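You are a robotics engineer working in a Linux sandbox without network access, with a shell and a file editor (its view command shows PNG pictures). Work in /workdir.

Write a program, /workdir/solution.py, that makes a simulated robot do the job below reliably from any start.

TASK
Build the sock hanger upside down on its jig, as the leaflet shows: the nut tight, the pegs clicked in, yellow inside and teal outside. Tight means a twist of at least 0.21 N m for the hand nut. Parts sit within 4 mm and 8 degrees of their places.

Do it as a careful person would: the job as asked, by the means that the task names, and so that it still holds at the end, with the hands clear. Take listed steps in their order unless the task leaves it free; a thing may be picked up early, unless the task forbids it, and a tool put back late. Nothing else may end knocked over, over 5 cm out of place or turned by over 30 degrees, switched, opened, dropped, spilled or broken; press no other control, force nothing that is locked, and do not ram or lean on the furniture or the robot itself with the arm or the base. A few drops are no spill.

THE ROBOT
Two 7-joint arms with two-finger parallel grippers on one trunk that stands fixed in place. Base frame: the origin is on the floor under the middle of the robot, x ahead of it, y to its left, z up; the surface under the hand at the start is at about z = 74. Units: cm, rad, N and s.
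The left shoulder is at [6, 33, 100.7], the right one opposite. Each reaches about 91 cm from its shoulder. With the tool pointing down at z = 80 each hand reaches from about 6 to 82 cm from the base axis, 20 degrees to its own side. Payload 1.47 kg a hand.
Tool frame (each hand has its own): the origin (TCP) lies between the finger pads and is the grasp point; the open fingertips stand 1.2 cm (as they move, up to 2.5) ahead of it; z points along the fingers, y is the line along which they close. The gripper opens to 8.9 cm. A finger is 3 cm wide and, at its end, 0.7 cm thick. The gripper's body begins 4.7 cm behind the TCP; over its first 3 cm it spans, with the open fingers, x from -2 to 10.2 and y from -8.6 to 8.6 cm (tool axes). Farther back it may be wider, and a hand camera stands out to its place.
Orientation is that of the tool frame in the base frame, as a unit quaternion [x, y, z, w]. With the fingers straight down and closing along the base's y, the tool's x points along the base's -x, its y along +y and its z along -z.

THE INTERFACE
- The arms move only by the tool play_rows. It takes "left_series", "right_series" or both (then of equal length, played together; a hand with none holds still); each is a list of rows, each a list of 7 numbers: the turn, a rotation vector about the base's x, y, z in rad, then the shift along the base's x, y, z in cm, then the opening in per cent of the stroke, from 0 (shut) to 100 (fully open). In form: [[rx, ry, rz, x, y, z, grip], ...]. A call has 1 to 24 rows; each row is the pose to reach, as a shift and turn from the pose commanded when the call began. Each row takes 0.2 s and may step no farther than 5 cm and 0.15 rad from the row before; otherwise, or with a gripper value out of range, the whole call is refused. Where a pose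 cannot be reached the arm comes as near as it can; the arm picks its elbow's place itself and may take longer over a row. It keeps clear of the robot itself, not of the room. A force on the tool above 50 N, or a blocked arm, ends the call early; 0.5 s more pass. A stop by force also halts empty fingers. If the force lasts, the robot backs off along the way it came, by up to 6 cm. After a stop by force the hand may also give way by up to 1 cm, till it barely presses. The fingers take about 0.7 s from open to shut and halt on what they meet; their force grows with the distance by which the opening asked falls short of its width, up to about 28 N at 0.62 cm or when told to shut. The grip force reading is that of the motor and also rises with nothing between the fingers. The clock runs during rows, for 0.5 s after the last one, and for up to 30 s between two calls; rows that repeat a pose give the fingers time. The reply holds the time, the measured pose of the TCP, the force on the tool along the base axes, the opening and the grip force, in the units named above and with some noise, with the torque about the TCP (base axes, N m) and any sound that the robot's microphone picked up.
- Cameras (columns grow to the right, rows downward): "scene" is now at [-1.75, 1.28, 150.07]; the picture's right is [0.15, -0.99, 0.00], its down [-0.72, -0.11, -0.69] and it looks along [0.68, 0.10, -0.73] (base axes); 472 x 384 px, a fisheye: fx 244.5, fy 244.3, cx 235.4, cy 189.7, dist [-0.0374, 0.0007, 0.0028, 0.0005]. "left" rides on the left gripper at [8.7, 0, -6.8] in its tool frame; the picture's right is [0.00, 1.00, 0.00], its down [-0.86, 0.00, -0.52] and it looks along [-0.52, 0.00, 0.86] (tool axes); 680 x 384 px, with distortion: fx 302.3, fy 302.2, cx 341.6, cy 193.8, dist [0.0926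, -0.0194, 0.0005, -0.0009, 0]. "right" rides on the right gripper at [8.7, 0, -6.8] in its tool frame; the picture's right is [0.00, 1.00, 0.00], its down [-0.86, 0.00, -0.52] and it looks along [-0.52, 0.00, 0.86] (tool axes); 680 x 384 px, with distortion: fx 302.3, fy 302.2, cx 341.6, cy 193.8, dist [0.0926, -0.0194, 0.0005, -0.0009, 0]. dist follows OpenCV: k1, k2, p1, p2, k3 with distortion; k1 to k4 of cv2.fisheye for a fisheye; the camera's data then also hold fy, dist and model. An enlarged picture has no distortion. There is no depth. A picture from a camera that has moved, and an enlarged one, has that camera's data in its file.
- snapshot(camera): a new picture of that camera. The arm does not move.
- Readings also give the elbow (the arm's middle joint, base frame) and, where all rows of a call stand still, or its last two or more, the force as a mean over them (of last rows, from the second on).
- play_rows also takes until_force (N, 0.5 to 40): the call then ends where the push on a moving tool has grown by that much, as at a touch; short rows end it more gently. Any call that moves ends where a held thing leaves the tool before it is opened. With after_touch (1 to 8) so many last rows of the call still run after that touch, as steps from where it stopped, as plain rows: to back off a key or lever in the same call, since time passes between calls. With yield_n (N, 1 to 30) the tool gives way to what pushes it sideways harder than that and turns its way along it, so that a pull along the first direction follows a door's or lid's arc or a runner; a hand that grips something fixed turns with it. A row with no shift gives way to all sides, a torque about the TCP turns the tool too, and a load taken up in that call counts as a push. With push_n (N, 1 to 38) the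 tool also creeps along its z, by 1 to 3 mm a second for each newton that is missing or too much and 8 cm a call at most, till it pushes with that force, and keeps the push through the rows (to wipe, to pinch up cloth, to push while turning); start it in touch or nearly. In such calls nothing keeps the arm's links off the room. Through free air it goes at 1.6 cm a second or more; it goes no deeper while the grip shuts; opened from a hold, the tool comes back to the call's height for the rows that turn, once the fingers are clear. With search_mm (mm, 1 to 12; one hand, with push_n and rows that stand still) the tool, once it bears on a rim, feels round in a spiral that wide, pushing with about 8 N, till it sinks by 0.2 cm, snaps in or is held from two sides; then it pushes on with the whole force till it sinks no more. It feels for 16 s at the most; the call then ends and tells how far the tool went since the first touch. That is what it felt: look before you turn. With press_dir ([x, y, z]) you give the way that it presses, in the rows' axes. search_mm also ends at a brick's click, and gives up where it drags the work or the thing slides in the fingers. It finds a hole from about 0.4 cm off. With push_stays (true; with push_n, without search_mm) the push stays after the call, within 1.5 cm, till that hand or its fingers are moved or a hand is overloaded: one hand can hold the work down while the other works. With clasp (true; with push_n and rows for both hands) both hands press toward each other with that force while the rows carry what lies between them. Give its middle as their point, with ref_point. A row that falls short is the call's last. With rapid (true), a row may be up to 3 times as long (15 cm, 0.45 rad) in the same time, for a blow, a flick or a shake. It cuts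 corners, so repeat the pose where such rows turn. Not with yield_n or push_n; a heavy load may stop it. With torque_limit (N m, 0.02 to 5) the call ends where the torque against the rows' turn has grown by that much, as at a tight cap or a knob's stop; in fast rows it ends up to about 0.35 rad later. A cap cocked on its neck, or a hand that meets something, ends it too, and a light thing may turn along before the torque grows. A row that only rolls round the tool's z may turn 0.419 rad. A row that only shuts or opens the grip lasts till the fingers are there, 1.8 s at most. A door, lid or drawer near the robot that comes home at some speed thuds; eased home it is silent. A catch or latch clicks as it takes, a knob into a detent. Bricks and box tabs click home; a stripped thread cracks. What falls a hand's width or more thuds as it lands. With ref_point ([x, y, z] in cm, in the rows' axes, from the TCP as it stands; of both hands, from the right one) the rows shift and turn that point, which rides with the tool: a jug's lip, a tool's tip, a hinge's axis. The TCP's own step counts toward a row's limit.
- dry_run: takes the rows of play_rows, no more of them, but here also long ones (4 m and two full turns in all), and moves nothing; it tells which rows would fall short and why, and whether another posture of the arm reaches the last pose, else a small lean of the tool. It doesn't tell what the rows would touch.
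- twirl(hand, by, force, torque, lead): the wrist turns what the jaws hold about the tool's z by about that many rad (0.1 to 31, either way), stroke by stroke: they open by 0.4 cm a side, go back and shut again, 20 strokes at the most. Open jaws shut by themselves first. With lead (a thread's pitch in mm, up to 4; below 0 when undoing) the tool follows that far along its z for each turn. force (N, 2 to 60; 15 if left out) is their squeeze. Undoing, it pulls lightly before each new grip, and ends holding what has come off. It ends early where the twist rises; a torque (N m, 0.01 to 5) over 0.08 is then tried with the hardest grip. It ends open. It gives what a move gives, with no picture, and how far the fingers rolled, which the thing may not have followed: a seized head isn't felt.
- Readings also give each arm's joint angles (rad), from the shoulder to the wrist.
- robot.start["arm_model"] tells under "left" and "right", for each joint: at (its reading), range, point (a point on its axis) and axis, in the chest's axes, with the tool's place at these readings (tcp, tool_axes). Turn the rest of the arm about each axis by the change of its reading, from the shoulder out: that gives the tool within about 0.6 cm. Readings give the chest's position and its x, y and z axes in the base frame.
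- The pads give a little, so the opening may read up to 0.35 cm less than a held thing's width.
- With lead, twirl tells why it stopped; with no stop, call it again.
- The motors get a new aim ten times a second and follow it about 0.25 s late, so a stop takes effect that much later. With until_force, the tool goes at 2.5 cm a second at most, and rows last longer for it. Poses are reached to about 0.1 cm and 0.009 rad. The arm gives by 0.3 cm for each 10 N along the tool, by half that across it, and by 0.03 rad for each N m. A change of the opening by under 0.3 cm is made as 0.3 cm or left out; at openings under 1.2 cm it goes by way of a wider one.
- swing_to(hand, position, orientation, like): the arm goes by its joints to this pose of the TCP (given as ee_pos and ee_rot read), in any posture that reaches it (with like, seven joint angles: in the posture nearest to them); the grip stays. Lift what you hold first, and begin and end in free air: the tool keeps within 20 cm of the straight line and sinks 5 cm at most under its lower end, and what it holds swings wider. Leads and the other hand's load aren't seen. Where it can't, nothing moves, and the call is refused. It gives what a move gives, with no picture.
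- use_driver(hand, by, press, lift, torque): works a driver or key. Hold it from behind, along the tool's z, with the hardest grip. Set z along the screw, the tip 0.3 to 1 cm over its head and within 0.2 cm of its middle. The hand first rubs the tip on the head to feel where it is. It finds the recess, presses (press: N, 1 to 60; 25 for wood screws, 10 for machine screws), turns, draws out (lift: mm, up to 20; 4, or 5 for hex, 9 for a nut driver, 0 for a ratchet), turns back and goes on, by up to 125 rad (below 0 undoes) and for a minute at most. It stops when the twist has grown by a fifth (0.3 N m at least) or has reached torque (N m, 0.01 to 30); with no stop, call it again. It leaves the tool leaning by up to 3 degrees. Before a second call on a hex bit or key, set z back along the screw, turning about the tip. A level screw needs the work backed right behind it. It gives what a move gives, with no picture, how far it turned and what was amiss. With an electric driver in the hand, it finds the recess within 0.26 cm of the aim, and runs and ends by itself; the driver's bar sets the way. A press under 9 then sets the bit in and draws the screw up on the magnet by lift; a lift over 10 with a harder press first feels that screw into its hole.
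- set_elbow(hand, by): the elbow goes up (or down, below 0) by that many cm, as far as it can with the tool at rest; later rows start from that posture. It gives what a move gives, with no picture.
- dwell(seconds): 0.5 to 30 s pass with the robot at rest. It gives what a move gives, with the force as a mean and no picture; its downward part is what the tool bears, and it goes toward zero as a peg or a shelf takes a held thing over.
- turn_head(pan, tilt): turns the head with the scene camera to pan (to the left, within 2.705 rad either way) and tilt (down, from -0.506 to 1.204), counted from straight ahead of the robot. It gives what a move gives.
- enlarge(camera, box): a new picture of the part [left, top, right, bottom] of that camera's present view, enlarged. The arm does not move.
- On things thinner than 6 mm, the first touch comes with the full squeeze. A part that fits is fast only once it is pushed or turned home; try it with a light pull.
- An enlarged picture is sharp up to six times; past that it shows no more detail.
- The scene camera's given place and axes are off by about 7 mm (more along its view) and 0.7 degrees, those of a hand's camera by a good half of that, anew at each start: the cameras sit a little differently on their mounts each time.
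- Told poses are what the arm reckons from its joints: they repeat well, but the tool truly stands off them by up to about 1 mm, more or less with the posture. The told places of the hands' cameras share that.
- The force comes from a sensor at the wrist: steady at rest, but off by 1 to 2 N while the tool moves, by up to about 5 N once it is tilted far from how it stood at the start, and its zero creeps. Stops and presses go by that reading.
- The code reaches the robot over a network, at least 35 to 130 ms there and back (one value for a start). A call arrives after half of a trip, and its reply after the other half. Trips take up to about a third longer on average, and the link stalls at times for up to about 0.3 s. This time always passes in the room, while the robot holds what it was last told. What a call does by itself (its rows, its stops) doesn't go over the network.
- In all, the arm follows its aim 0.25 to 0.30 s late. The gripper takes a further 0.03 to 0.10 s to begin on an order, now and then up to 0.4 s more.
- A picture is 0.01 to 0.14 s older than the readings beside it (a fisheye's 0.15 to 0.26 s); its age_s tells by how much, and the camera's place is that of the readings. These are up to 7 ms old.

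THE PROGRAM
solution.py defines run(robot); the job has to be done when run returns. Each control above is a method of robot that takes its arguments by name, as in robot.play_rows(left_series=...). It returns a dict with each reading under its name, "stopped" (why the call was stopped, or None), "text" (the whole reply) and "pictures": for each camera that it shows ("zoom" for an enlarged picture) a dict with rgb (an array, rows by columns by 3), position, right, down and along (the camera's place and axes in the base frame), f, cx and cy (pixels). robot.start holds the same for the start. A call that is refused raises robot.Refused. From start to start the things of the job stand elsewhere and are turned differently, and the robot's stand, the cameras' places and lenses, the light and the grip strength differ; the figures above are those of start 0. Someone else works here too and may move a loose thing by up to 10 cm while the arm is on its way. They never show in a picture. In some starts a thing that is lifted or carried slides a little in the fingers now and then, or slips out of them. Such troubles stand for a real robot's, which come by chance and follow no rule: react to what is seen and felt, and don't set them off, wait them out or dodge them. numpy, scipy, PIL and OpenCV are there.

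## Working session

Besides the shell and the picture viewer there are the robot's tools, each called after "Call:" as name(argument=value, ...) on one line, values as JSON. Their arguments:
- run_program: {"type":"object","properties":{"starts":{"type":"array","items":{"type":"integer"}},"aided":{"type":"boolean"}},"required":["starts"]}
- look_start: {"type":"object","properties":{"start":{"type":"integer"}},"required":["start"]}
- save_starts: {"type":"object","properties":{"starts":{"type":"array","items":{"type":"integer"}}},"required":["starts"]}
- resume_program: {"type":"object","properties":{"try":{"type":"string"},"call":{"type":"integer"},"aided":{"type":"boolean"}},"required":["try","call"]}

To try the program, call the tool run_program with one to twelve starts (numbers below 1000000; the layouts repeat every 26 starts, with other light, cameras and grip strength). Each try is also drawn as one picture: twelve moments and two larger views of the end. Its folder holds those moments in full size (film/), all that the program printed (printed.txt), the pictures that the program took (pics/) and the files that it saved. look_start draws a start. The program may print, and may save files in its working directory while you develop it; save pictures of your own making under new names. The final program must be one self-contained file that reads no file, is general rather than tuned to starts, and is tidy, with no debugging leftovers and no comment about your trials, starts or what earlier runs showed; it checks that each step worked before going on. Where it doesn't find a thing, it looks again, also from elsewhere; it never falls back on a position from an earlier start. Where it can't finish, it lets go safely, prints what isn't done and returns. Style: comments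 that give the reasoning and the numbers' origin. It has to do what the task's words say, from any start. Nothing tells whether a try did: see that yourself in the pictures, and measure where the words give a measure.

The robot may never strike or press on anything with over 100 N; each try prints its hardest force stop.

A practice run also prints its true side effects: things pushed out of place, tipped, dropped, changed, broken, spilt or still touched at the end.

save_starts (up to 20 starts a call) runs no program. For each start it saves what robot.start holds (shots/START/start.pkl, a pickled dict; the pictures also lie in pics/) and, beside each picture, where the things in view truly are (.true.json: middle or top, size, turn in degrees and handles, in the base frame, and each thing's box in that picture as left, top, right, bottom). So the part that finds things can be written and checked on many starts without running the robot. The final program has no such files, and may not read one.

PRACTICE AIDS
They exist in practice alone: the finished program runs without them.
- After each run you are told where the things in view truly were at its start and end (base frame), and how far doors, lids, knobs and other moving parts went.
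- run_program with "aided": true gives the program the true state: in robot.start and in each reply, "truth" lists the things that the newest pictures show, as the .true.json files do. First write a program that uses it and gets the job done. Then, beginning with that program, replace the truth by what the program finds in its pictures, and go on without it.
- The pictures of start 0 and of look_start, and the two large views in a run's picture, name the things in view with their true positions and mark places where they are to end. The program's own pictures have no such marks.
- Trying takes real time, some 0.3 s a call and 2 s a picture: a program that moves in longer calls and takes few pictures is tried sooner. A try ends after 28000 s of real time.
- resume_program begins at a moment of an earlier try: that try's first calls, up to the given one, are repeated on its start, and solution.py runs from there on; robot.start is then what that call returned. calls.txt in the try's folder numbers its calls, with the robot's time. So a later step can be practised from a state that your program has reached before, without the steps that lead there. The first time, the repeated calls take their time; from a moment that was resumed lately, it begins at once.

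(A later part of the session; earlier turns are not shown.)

Call:
run_program(starts=[106,112], aided=true)

```text
start 106: the program ran to its end; ended at 1061 s after 521 calls; force stops 0; side effects: none; picture: runs/031_start106/film.png
truly, at the start (base frame, cm): hanger arm middle [44.6, 34.1, 74.7], turned 81.0 degrees; hanger arm middle [58.9, 34.8, 74.7], turned 84.0 degrees; hanger arm middle [59.1, 20.9, 74.7], turned 176.0 degrees; hanger arm middle [46.4, 17.9, 74.7], turned -88.0 degrees; hanger arm middle [64.9, 34.2, 74.7], turned 98.0 degrees; hanger arm middle [75.5, 28.9, 74.7], turned 96.0 degrees; locking disc middle [79.8, -31.7, 74.8], turned 163.0 degrees; hand nut middle [69.0, -40.2, 74.7], turned -50.0 degrees; yellow swivel peg middle [55.1, -13.6, 78.3], turned -84.0 degrees; yellow swivel peg middle [55.6, -18.0, 78.3], turned -84.0 degrees; yellow swivel peg middle [56.1, -22.5, 78.3], turned -84.0 degrees; yellow swivel peg middle [59.3, -13.1, 78.3], turned -84.0 degrees; yellow swivel peg middle [59.8, -17.6, 78.3], turned -84.0 degrees; yellow swivel peg middle [60.2, -22.1, 78.3], turned -84.0 degrees; teal swivel peg middle [63.4, -12.7, 78.3], turned -84.0 degrees; teal swivel peg middle [63.9, -17.1, 78.3], turned -84.0 degrees
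truly, at the end (base frame, cm): hanger arm middle [69.8, 4.4, 82.4], turned 3.0 degrees; hanger arm middle [56.4, 11.6, 82.4], turned 121.0 degrees; hanger arm middle [52.1, 4.1, 82.4], turned 178.0 degrees; hanger arm middle [65.2, 11.8, 82.4], turned 61.0 degrees; hanger arm middle [56.6, -3.6, 82.4], turned -121.0 degrees; hanger arm middle [65.6, -3.5, 82.4], turned -59.0 degrees; locking disc middle [61.0, 4.1, 83.9], turned -158.0 degrees; hand nut middle [61.0, 4.0, 86.6], turned -164.0 degrees; yellow swivel peg middle [55.1, -13.6, 78.3], turned -84.0 degrees; yellow swivel peg middle [59.3, -13.1, 78.3], turned -84.0 degrees; yellow swivel peg middle [59.8, -17.6, 78.3], turned -84.0 degrees; teal swivel peg middle [63.4, -12.7, 78.3], turned -84.0 degrees; teal swivel peg middle [63.9, -17.1, 78.3], turned -84.0 degrees; teal swivel peg middle [67.6, -12.2, 78.3], turned -84.0 degrees; teal swivel peg middle [68.1, -16.7, 78.3], turned -84.0 degrees; teal swivel peg middle [68.6, -21.2, 78.3], turned -84.0 degrees
! drop bar 6 call 25 [ 5. 11. 89.] [([4.8, 22.2, 74.6], 24.0, 90)]
Trouble: left the tool
! drop bar 5 call 52 [ 0.  4. 92.] [([4.8, 22.2, 74.6], 24.0, 90), ([-5.0, 7.9, 82.3], -54.0, 90)]
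Trouble: left the tool
! drop bar 4 call 157 [13. 14. 89.] [([4.8, 22.2, 74.6], 24.0, 90), ([-5.0, 7.9, 82.3], -55.0, 90)]
Trouble: left the tool
! drop bar 3 call 265 [15. 12. 89.] [([7.0, 20.2, 74.7], -57.0, 180), ([-5.0, 7.9, 82.3], -55.0, 90)]
Trouble: left the tool
! drop bar 2 call 342 [-4. 19. 89.] [([-12.4, -1.3, 82.3], 8.0, 90)]
Trouble: left the tool
! drop bar 1 call 391 [-15.  -6.  89.] []
Trouble: left the tool
! drop disc 1 call 477 [ 15. -22.  88.] [([17.6, -29.8, 74.8], 171.0, 0)]
Trouble: left the tool
! drop nut 1 call 503 [  9. -29.  87.] [([11.6, -36.6, 74.7], 164.0, 180)]
Trouble: left the tool
The sock hanger is built.

start 112: the program ran to its end; ended at 1927 s after 826 calls; force stops 0; side effects: none; picture: runs/031_start112/film.png
truly, at the start (base frame, cm): hanger arm middle [61.2, 14.6, 74.7], turned -109.0 degrees; hanger arm middle [74.7, 18.2, 74.7], turned 101.0 degrees; hanger arm middle [45.6, 14.5, 74.7], turned -83.0 degrees; hanger arm middle [81.3, 22.9, 74.7], turned 79.0 degrees; hanger arm middle [53.3, 34.3, 74.7], turned 109.0 degrees; hanger arm middle [69.0, 18.7, 74.7], turned 88.0 degrees; locking disc middle [82.0, -42.4, 74.8], turned -1.0 degrees; hand nut middle [61.2, -23.1, 74.7], turned 97.0 degrees; yellow swivel peg middle [54.1, -29.8, 78.3], turned -117.0 degrees; yellow swivel peg middle [52.1, -33.8, 78.3], turned -117.0 degrees; yellow swivel peg middle [50.0, -37.8, 78.3], turned -117.0 degrees; yellow swivel peg middle [57.9, -31.7, 78.3], turned -117.0 degrees; yellow swivel peg middle [55.8, -35.7, 78.3], turned -117.0 degrees; yellow swivel peg middle [53.7, -39.7, 78.3], turned -117.0 degrees; teal swivel peg middle [61.6, -33.6, 78.3], turned -117.0 degrees; teal swivel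 peg middle [59.5, -37.6, 78.3], turned -117.0 degrees
truly, at the end (base frame, cm): hanger arm middle [68.8, -10.3, 82.4], turned -30.0 degrees; hanger arm middle [60.9, 2.8, 82.4], turned 91.0 degrees; hanger arm middle [61.0, -14.9, 82.4], turned -90.0 degrees; hanger arm middle [68.6, -1.5, 82.4], turned 31.0 degrees; hanger arm middle [46.8, -5.3, 82.3], turned 0.0 degrees; hanger arm middle [48.2, -7.2, 82.4], turned 179.0 degrees; locking disc middle [82.0, -42.4, 74.8], turned -1.0 degrees; yellow swivel peg middle [54.1, -29.8, 78.3], turned -117.0 degrees; yellow swivel peg middle [52.1, -33.8, 78.3], turned -117.0 degrees; yellow swivel peg middle [50.0, -37.8, 78.3], turned -117.0 degrees; yellow swivel peg middle [57.9, -31.7, 78.3], turned -117.0 degrees; yellow swivel peg middle [55.8, -35.7, 78.3], turned -117.0 degrees; yellow swivel peg middle [53.7, -39.7, 78.3], turned -117.0 degrees; teal swivel peg middle [57.5, -41.6, 78.3], turned -117.0 degrees
! drop bar 6 call 24 [-6. 13. 90.] []
Trouble: left the tool
! drop bar 5 call 51 [ 8. 16. 89.] [([9.1, 21.7, 74.6], 67.0, 90)]
Trouble: left the tool
! drop bar 4 call 79 [ 1. 26. 86.] [([-1.5, 34.3, 74.6], 90.0, 90), ([9.1, 21.7, 74.6], 67.0, 90)]
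Trouble: left the tool
! drop bar 3 call 183 [-4. 21. 82.] [([-1.5, 34.3, 74.6], 90.0, 90), ([1.4, 23.8, 74.6], 72.0, 90)]
Trouble: left the tool
Trouble: the bar does not go on
Trouble: stopped in row 1 (left hand): the held thing left the tool; the commanded pose is now the measured one
Trouble: the bar was not taken: it slipped out of the fingers
! drop bar 2 call 480 [-9. 15. 89.] []
Trouble: left the tool
Trouble: the bar does not go on
Not finished: no bar is to be seen. Still to be fitted: 2 x bar, 1 x disc, 1 x nut
```

```bash
cd /workdir; grep -v '^ \(hold2\|after\|aim\)' runs/031_start106/dbg.txt | cut -c1-150 | head -130
```

```text
jig right [61.02  4.01 81.67] [0.83 1.  ]
heading 31.0 [-0.3   0.14 -0.21]
jig left [60.87  3.83 81.59] [0.9  0.92]
heading 30.0 [ 0.04  0.09 -0.94]
leaflet [-0.11 -0.26] [83.8  9.1] -3.5 [0.98 0.   0.85]
@ 16 bar cpu 3
pick bar left [58.91 34.82 74.7 ] 83.6 lean 0.00 open 2.9 cost 0.0 seat 0 t 37.2
! drop bar 6 call 25 [ 5. 11. 89.] [([4.8, 22.2, 74.6], 24.0, 90)]
Trouble: left the tool
 inspect True [] 30.0 [0. 0. 0. 0. 0. 0.]
@ 29 bar cpu 6
pick bar left [44.63 34.1  74.7 ] 81.1 lean 0.00 open 2.9 cost 0.0 seat 0 t 55.7
 hold [0.02 0.   0.2 ] [0.001 0.062 0.004] [0.54 1.   1.   1.  ] True 1.21
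 down 0.07 [0.2 0.1 0.3] None
@ 43 bar cpu 7
pick bar left [46.32 17.78 74.7 ] -88.7 lean 0.15 open 2.9 cost 0.2 seat 5 t 76.3
! drop bar 5 call 52 [ 0.  4. 92.] [([4.8, 22.2, 74.6], 24.0, 90), ([-5.0, 7.9, 82.3], -54.0, 90)]
Trouble: left the tool
 inspect True [] 30.7 [0. 0. 0. 0. 0. 0.]
@ 126 bar cpu 45
pick bar left [63.77 33.82 74.7 ] 81.7 lean 0.00 open 2.9 cost 0.0 seat 4 t 277.2
 hold [0.07 0.   0.07] [0.001 0.045 0.003] [0.89 1.   0.87 1.  ] True 1.21
 down 1.32 [ 0.  -0.1  0.4] None
 search 0.06 [-0.14, -0.03, -1.29] : it sank and bears again, or is held from two sides; the comm
@ 148 bar cpu 47
pick bar left [75.49 28.84 74.7 ] 96.0 lean 0.15 open 2.9 cost 0.2 seat 5 t 306.6
! drop bar 4 call 157 [13. 14. 89.] [([4.8, 22.2, 74.6], 24.0, 90), ([-5.0, 7.9, 82.3], -55.0, 90)]
Trouble: left the tool
 inspect True [] 32.0 [-2.1  0.   0.   0.   2.1  0. ]
@ 237 bar cpu 87
pick bar left [75.13 22.92 74.7 ] 72.5 lean 0.15 open 2.9 cost 0.2 seat 5 t 520.1
 hold [0.18 0.02 0.07] [ 0.    -0.018  0.002] [0.91 1.   1.   1.  ] True 1.21
 down 0.01 [ 0.5  0.2 -0.2] None
@ 256 bar cpu 89
pick bar left [65.71 25.91 74.7 ] 23.2 lean 0.15 open 3.1 cost 0.9 seat None t 546.0
! drop bar 3 call 265 [15. 12. 89.] [([7.0, 20.2, 74.7], -57.0, 180), ([-5.0, 7.9, 82.3], -55.0, 90)]
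Trouble: left the tool
 inspect True [] 32.1 [-2.1  0.   0.   0.   1.7  0. ]
@ 269 bar cpu 95
pick bar left [55.3  12.37 82.38] -56.1 lean 0.15 open 2.9 cost 0.5 seat None t 569.7
 hold [-0.2   0.02 -0.18] [0.002 0.059 0.006] [0.9] True 1.39
 down 0.57 [ 0.7  0.4 -0.5] None
@ 284 bar cpu 98
pick bar right [58.75 20.81 74.7 ] 176.1 lean 0.75 open 2.9 cost 2.1 seat None t 609.6
 hold [-0.   -0.   -0.05] [ 0.002 -0.034 -0.   ] [0.98 1.   1.   1.  ] True 1.21
 down 0.01 [-0.1 -1.3  0.8] None
@ 305 bar cpu 101
pick bar right [54.25 14.29 82.38] -58.1 lean 0.15 open 2.9 cost 0.2 seat 3 t 635.9
 hold [0.05 0.   0.13] [0.001 0.042 0.001] [0.92 1.   0.88] True 1.21
 down 1.15 [-0.2  0.2  0. ] None
 search 0.52 [-0.42, 0.31, -0.64] ): it sank and bears again, or is held from two sides; the com
 hold [-0.    0.   -0.01] [0.    0.011 0.002] [0.92 1.   1.  ] True 1.21
 down 0.62 [-0.1  0.2 -0.1] None
 search 0.06 [0.06, -0.43, -0.57] ): it sank and bears again, or is held from two sides; the com
@ 326 bar cpu 102
pick bar left [67.85 23.9  74.7 ] -57.6 lean 0.00 open 2.9 cost 0.5 seat None t 698.7
! drop bar 2 call 342 [-4. 19. 89.] [([-12.4, -1.3, 82.3], 8.0, 90)]
Trouble: left the tool
 inspect True [] 30.1 [ 0.7  0.   0.   0.1 -0.7 -0.1]
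@ 346 bar cpu 107
pick bar left [48.25  2.38 82.38] 9.0 lean 0.00 open 2.9 cost 0.4 seat None t 748.0
 hold [ 0.24 -0.   -0.08] [0.    0.114 0.002] [1.] False 1.39
 hold [ 0.01 -0.   -0.07] [-0.     0.003  0.   ] [1.] False 1.39
 down 0.72 [0.4 0.3 0.1] None
@ 363 bar cpu 313
pick bar left [58.52 24.12 74.7 ] 161.6 lean 0.15 open 2.9 cost 0.7 seat 2 t 800.6
 hold [0.06 0.01 0.01] [-0.     0.002  0.004] [0.94 1.   1.   1.  ] True 1.21
 down 0.04 [0.4 0.3 0.3] None
@ 377 bar cpu 313
pick bar right [48.38 10.88 82.38] -15.5 lean 0.00 open 2.9 cost 0.4 seat None t 833.3
! drop bar 1 call 391 [-15.  -6.  89.] []
Trouble: left the tool
 inspect True [('bar', 2)] 30.3 [ 0.6  0.   0.   0.5 -0.6 -0.3]
 inspect True [] 30.5 [ 0.6  0.   0.   0.4 -0.6 -0.3]
@ 397 bar cpu 322
pick bar right [55.84 11.23 82.38] 125.4 lean 0.00 open 2.9 cost 0.0 seat 2 t 859.0
 hold [-0.01  0.01 -0.08] [-0.     0.001  0.004] [0.96 1.   0.59 0.91] True 1.21
 down 1.14 [-0.3 -0.2  0. ] None
 search -0.08 [-0.34, -0.01, -1.2] ): it sank and bears again, or is held from two sides; the com
@ 413 bar cpu 323
pick bar right [51.56  1.58 82.83] 24.0 lean 0.45 open 2.2 cost 1.5 seat 1 t 890.3
 hold [-0.16  0.    0.3 ] [-0.003 -0.152  0.008] [0.97 0.88 1.  ] True 1.21
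 hold [-0.    0.    0.01] [ 0.    -0.002 -0.   ] [0.97 0.94 1.  ] True 1.21
 down 1.51 [-0.4 -0.4  0.7] None
 search 0.88 [-0.02, 0.13, -0.6] ): it sank and bears again, or is held from two sides; the com
 hold [ 0.02 -0.01  0.02] [ 0.005 -0.064 -0.008] [0.97 0.94 1.  ] True 1.21
 down 1.47 [-0.5 -0.3  0.9] None
 search 0.02 [0.14, -0.28, -1.44] ): it sank and bears again, or is held from two sides; the com
 inspect True [] 1.3 [ 1.5  0.2  0.1 -2.7 -2.2 -0.1]
@ 441 bar cpu 325
pick bar left [61.15 12.71 82.38] 89.5 lean 0.00 open 2.9 cost 0.0 seat 1 t 946.4
 hold [-0.    0.    0.03] [0.002 0.005 0.001] [0.84 1.   1.   1.  ] True 1.21
 down 0.04 [ 0.8  0.3 -0.1] None
 inspect True [] 1.0 [ 1.8  0.  -0.  -2.9 -2.3  0. ]
@ 465 disc cpu 329
pick disc right [ 79.78 -31.68  74.8 ] 0.0 lean 0.30 open 4.7 cost 0.4 seat 0 t 979.3
! drop disc 1 call 477 [ 15. -22.  88.] [([17.6, -29.8, 74.8], 171.0, 0)]
Trouble: left the tool
 inspect True [] 1.3 [ 1.7  0.1  0.1 -2.9 -2.5 -0.1]
@ 479 disc cpu 330
pick disc right [ 78.44 -25.94  74.8 ] -0.0 lean 0.30 open 4.7 cost 0.4 seat 0 t 996.8
 hold [-0.1  -0.    0.01] [0.003 0.012 0.003] [1.   0.88] True 2.96
 down -0.02 [-0.5 -0.3  1.5] None
@ 494 nut cpu 331
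pick nut right [ 68.92 -40.17  74.7 ] 0.0 lean 0.00 open 5.0 cost 0.0 seat 0 t 1020.7
! drop nut 1 call 503 [  9. -29.  87.] [([11.6, -36.6, 74.7], 164.0, 180)]
Trouble: left the tool
 inspect True [] 1.2 [ 1.7  0.   0.1 -2.7 -2.3 -0. ]
@ 505 nut cpu 332
pick nut right [ 72.44 -32.79  74.7 ] -0.0 lean 0.00 open 5.0 cost 0.0 seat 0 t 1036.4
 hold [0.06 0.   0.01] [-0.001  0.028  0.   ] [1. 1.] True 3.28
 down 1.24 [-0.1 -0.1 -0.1] None
The sock hanger is built.
```

```bash
cd /workdir; grep -v '^ \(hold2\|after\)' runs/031_start112/dbg.txt | cut -c1-140 | sed -n '/drop bar 3/,$p' | head -150
```

```text
! drop bar 3 call 183 [-4. 21. 82.] [([-1.5, 34.3, 74.6], 90.0, 90), ([1.4, 23.8, 74.6], 72.0, 90)]
Trouble: left the tool
 inspect True [] 30.7 [ 0.   0.   0.   0.  -0.5  0.1]
@ 216 bar cpu 61
pick bar left [62.3  17.81 74.7 ] -108.1 lean 0.00 open 3.1 cost 0.4 seat None t 469.8
 hold [-0.01 -0.01  0.1 ] [-0.    -0.048 -0.004] [0.86] False 1.41
 aim [-0.07 -0.05  0.1 ] [-0.014 -0.01  -0.043] hub [61.08 -5.84] 30.7 sag -0.05
 down 0.12 [ 1.2  1.6 -0.4] None
@ 233 bar cpu 62
pick bar left [59.45 28.61 74.7 ] 89.8 lean 0.15 open 3.1 cost 0.6 seat None t 497.6
 hold [-0.02  0.01  0.03] [-0.001 -0.028  0.006] [0.9] False 1.41
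 aim [-0.04  0.03  0.03] [-0.01  -0.004  0.029] hub [61.08 -5.84] 30.7 sag -0.05
 down 1.34 [ 0.5 -2.6  1.3] None
 hold [-0.    0.01  0.06] [-0.    -0.029  0.003] [0.93] False 1.41
 aim [ 0.08  0.07 -0.05] [-0.006 -0.006  0.021] hub [61.08 -5.84] 30.7 sag -0.05
 down 1.25 [ 0.7 -2.7  1.3] None
 hold [-0.02  0.01  0.04] [-0.    -0.012  0.001] [0.9] False 1.41
 aim [-0.   -0.    0.04] [-0.005 -0.006  0.015] hub [61.08 -5.84] 30.7 sag -0.05
 down 1.26 [ 0.3 -2.3  0. ] None
 hold [-0.03  0.    0.01] [ 0.001  0.006 -0.002] [0.97] False 1.41
 aim [ 0.06 -0.02  0.03] [-0.004  0.004 -0.008] hub [61.08 -5.84] 30.7 sag -0.05
 down 1.18 [ 0.2 -2.4  0.8] None
 hold [-0.02  0.    0.03] [-0.    -0.005  0.002] [0.83] False 1.41
 aim [ 0.03 -0.07  0.03] [-0.008 -0.001  0.004] hub [61.08 -5.84] 30.7 sag -0.05
 down 1.17 [ 0.4 -2.6  0.4] None
Trouble: the bar does not go on
 inspect True [] 30.6 [ 0.   0.   0.   0.  -0.5  0.2]
@ 286 bar cpu 69
drag bar left [53.3  4.2 82.4] [-2.2 -1.2  0. ] lean 0.00
pick bar left [54.81  6.11 82.38] -43.5 lean 0.30 open 2.9 cost 0.8 seat None t 826.8
 hold [0.01 0.01 0.  ] [ 0.002 -0.011  0.008] [0.92] True 1.2
 aim [-0.03 -0.03 -0.06] [-0.005  0.     0.01 ] hub [61.16 -5.97] 30.6 sag -0.05
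 down 0.05 [ 1.3 -2.4  1.4] None
@ 328 bar cpu 526
pick bar left [81.35 23.03 74.7 ] 78.8 lean 0.60 open 4.2 cost 4.7 seat 0 t 894.8
Trouble: stopped in row 1 (left hand): the held thing left the tool; the commanded pose is now the measured one
 inspect True [] 30.7 [ 0.   0.   0.   0.  -0.7  0.2]
@ 400 bar cpu 546
pick bar right [51.44  3.22 82.38] 138.1 lean 0.15 open 2.9 cost 0.6 seat None t 1038.2
 hold [ 0.  0. -0.] [-0. -0. -0.] [0.] False 1.2
 aim [-0.05  0.04 -0.01] [-0.003 -0.     0.006] hub [61.06 -6.  ] 30.7 sag 0.09
 down 0.18 [-0.1 -0.1  0.2] None
@ 418 bar cpu 549
pick bar left [82.06 22.62 74.7 ] 52.5 lean 0.60 open 2.9 cost 0.9 seat 0 t 1085.0
Trouble: the bar was not taken: it slipped out of the fingers
 inspect True [] 30.7 [ 0.   0.   0.   0.  -0.7  0.2]
@ 440 bar cpu 555
pick bar left [82.05 22.33 74.7 ] 47.1 lean 0.60 open 2.9 cost 1.0 seat 0 t 1111.9
 hold [-0.08 -0.   -0.03] [-0.001 -0.002  0.003] [1. 1. 1. 1.] True 1.2
 aim [-0.08  0.11  0.02] [ 0.006 -0.003  0.009] hub [61.02 -5.89] 30.7 sag 0.00
 down -0.03 [0.2 1.2 1.3] None
@ 454 bar cpu 556
pick bar left [69.48 20.34 74.7 ] 159.2 lean 0.00 open 2.9 cost 0.7 seat None t 1160.3
! drop bar 2 call 480 [-9. 15. 89.] []
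Trouble: left the tool
 inspect True [] 30.8 [ 0.   0.1  0.   0.  -0.7 -0. ]
@ 530 bar cpu 582
pick bar left [65.93 15.85 74.7 ] 131.1 lean 0.00 open 2.9 cost 0.7 seat None t 1334.5
 hold [-0.01 -0.01  0.05] [-0.001 -0.022 -0.   ] [0.96] False 1.2
 aim [-0.08  0.02 -0.01] [-0.011 -0.008 -0.022] hub [61.14 -5.94] 30.8 sag 0.00
 down 0.05 [ 1.   1.6 -0.8] None
@ 565 bar cpu 588
pick bar right [53.14  6.77 82.38] -59.2 lean 0.00 open 2.9 cost 0.4 seat None t 1426.2
 hold [-0.06  0.02 -0.15] [0.002 0.084 0.01 ] [0.93] False 1.41
 aim [ 0.24 -0.06 -0.1 ] [-0.007  0.05  -0.07 ] hub [61.14 -5.94] 30.8 sag 0.09
 down 1.88 [ 0.2 -0.2  1.5] None
 hold [0.21 0.01 0.08] [ 0.001  0.016 -0.   ] [1.] False 1.41
 aim [-0.16  0.12  0.04] [-0.001  0.012 -0.02 ] hub [61.14 -5.94] 30.8 sag 0.09
 down 1.80 [-1.5 -0.7  2.1] None
 hold [0.26 0.01 0.1 ] [ 0.001  0.02  -0.001] [0.89] False 1.41
 aim [-0.22  0.07  0.07] [ 0.001  0.007 -0.017] hub [61.14 -5.94] 30.8 sag 0.09
 down 1.74 [ 0.2 -0.6  0.7] None
 hold [0.22 0.01 0.06] [0.001 0.021 0.001] [0.96] False 1.41
 aim [-0.15  0.07  0.04] [-0.005  0.005 -0.025] hub [61.14 -5.94] 30.8 sag 0.09
 down 1.76 [-0.3 -0.7  1.6] None
 hold [0.27 0.   0.07] [0.    0.015 0.   ] [0.92] False 1.41
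 aim [-0.16  0.1   0.01] [ 0.001  0.008 -0.018] hub [61.14 -5.94] 30.8 sag 0.09
 down 1.69 [ 0.3 -0.5  1.7] None
Trouble: the bar does not go on
 inspect True [] 30.9 [ 0.   0.2  0.   0.  -0.9 -0. ]
@ 707 bar cpu 632
 File "solution.py", line 2181, in _assemble
    try: return _asm(self)
                ~~~~^^^^^^
  File "solution.py", line 2123, in assemble
    self.place(*self.pick(kind))
                ~~~~~~~~~^^^^^^
  File "solution.py", line 2217, in _tr
    print('@',_dump(self),kind.name,'cpu %.0f'%_tm.process_time()); return _transfer(self,kind)
                                                                           ~~~~~~~~~^^^^^^^^^^^
  File "solution.py", line 2165, in _pk1
    hand, target = _pick0(self, kind)
                   ~~~~~~^^^^^^^^^^^^
  File "solution.py", line 1789, in pick
    bench, plan = self.bench, self.approach(kind)
                              ~~~~~~~~~~~~~^^^^^^
  File "solution.py", line 1774, in approach
    plan = self.plan(kind)
  File "solution.py", line 1743, in plan
    raise Stuck(f'no {kind.name} is to be seen')
<run_path>.Stuck: no bar is to be seen

Not finished: no bar is to be seen. Still to be fitted: 2 x bar, 1 x disc, 1 x nut
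```

```bash
cd /workdir && ls && wc -l src/*.py && cat build.sh && cat src/a_head.py
```

```text
__pycache__
base.py
build.sh
c2.py
c3.py
c4.py
c5.py
cal1.py
dev.py
ed.py
evb.py
ex1.py
ex2.py
ex3.py
ex4.py
ex5.py
ex6.py
ex7.py
exlib.py
feas.py
fg.py
geo.py
lay.py
lay2.py
lib.py
mock.py
mont.py
my
p.sh
pics
rec.py
res.sh
runs
shots
solution.py
src
start0
sum.py
sw.py
t.py
t2.py
t3.py
tools_show.py
top.py
tr.py
why.py
   142 src/a_head.py
   197 src/b_view.py
   311 src/c_hand.py
   122 src/d_parts.py
    71 src/e_jig.py
   227 src/f_spot.py
   219 src/g_bench.py
   300 src/h_plan.py
   566 src/i_job.py
  2155 total
#!/bin/bash
# usage: build.sh [extra dev file ...]
cd /workdir; cat src/[a-m]_*.py "$@" > solution.py; cat src/[a-m]_*.py > lib.py; python3 -m py_compile solution.py
"""Builds the sock hanger upside down on its jig: six arms, the locking disc, the hand nut, the yellow and the teal pegs.

Lengths are cm, angles rad, forces N; poses are 4x4 matrices in the base frame unless a name says otherwise.
The hanger's arms are called bars here, to tell them from the robot's arms.
"""
import contextlib
import copy
import functools
import itertools
from collections import namedtuple

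import cv2
import numpy as np
from scipy.ndimage import gaussian_filter1d, map_coordinates
from scipy.spatial.transform import Rotation

# ---------------------------------------------------------------- sizes of the kit, measured in its pictures and by touch
TABLE = 74.0
JIG_TOP, JIG_RADIUS, JIG_THICK = 81.68, 15.5, 1.35
JIG_LEG = (11.2, 9.95, 1.55)                         # half its length, how far it stands to the side, half its thickness
HUB_RADIUS = 4.68                                    # of the jig's opening; the hub lies flush in it and can spin
PIN_CIRCLE, PIN_HEIGHT = 2.7, 1.25
RIB_END, RIB_HEIGHT = 4.6, 1.0
STUD_HEIGHT = 4.65
# A bar's frame: origin on its upper face over the pin's hole, x toward the sockets.
BAR_FROM, BAR_TO, BAR_WIDTH, BAR_HEIGHT = -0.65, 13.05, 1.2, 1.4
SOCKET = {'yellow': 5.8, 'teal': 11.8}
PIN_HOLE_RADIUS, SOCKET_RADIUS, RING_RADIUS = 0.385, 0.3, 0.52
# The disc's and the nut's frames: origin in the middle of the upper face.
DISC_RADIUS, DISC_PLATE, DISC_HEIGHT, BOSS_RADIUS, DISC_BORE = 4.4, 0.4, 1.6, 1.5, 0.55
NUT_RADIUS, NUT_WIDTH, NUT_HEIGHT, NUT_BORE = 1.57, 3.3, 1.4, 0.52       # the radius is the mean, the width is over its lobes
# A peg's frame: origin at the stem's tip, z up the peg, x across its two levers.
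PEG_HEIGHT, PEG_THICK, PEG_PLUG = 7.3, 1.2, 0.8
PEG_IN_RACK = TABLE + 0.7
RACK_PITCH, RACK_SIZE = (4.5, 4.2), (12.8, 15.8, 1.5)
# The leaflet's frame: origin in the middle of its front foot, x toward its back.
LEAFLET_WIDTH, LEAFLET_HEIGHT, LEAFLET_SETBACK, LEAFLET_DEPTH = 42.0, 26.6, 14.1, 19.0

# ---------------------------------------------------------------- the robot, from its description and its arm model
STROKE = 8.9
UPPER_ARM, FOREARM, WRIST_OFFSET, WRIST_TO_TCP = 29.77, 35.12, 7.6, 24.68
FOREARM_SKEW = 0.22                                  # of the fifth joint's axis from the line between elbow and wrist
FINGERS_DOWN = np.diag([-1.0, 1.0, -1.0, 1.0])
CAMERA_MOUNT = np.array([[0, -0.8559, -0.5171, 8.7], [1, 0, 0, 0], [0, -0.5171, 0.8559, -6.84], [0, 0, 0, 1]])
UP = np.array([0.0, 0.0, 1.0])


class Trouble(Exception):
    """A step did not work out; the caller tidies up, looks again and tries anew."""


class DeadEnd(Trouble):
    """A trouble that another try would not mend."""


class Stuck(DeadEnd):
    """No part of the kind that is due can be seen or reached."""


# ---------------------------------------------------------------- poses
def shift(x=0.0, y=0.0, z=0.0):
    pose = np.eye(4)
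    pose[:3, 3] = x, y, z
    return pose


def turn(x=0.0, y=0.0, z=0.0):
    pose = np.eye(4)
    pose[:3, :3] = Rotation.from_rotvec([x, y, z]).as_matrix()
    return pose


def nudge(six):
    """A small change of pose: a shift, then a turn."""
    return shift(*six[:3]) @ turn(*six[3:6])


def shifts(offsets):
    poses = np.tile(np.eye(4), (len(offsets), 1, 1))
    poses[:, :3, 3] = offsets
    return poses


def turns(vectors):
    poses = np.tile(np.eye(4), (len(vectors), 1, 1))
    poses[:, :3, :3] = Rotation.from_rotvec(vectors).as_matrix()
    return poses


def inverse(pose):
    return np.linalg.inv(pose)


def carry(pose, points):
    """Points given in a pose's frame, in the frame that the pose is given in; takes stacks of poses too."""
    return np.asarray(points, float) @ np.swapaxes(pose[..., :3, :3], -1, -2) + pose[..., None, :3, 3]


def unit(vectors):
    return vectors / np.maximum(np.linalg.norm(vectors, axis=-1, keepdims=True), 1e-9)


def heading(pose):
    return np.arctan2(pose[1, 0], pose[0, 0])


def nearest_turn(angle, to, period=2 * np.pi):
    return to + (angle - to + period / 2) % period - period / 2


def turn_between(start, end):
    return Rotation.from_matrix(end[:3, :3] @ start[:3, :3].T).as_rotvec()


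def distance(a, b):
    return float(np.linalg.norm(a[:3, 3] - b[:3, 3]))


def near(a, b, shift_within, turn_within):
    return distance(a, b) < shift_within and np.linalg.norm(turn_between(a, b)) < turn_within


def spokes(count):
    angles = np.arange(count) * 2 * np.pi / count
    return np.stack([np.cos(angles), np.sin(angles), np.zeros(count)], 1)


def grid(*axes):
    return np.array(list(itertools.product(*axes)), float)


def sheet(middle, half, cell):
    """A level square of points round middle: x grows with the row, y with the column."""
    steps = cell * np.arange(-round(half / cell), round(half / cell) + 1)
    return np.asarray(middle, float) + np.stack(np.meshgrid(steps, steps, [0.0], indexing='ij'), -1)[:, :, 0]


def line(start, end, spacing=1.0):
    start, end = np.asarray(start, float), np.asarray(end, float)
    return np.linspace(start, end, int(np.ceil(np.linalg.norm(end - start) / spacing)) + 1)
```

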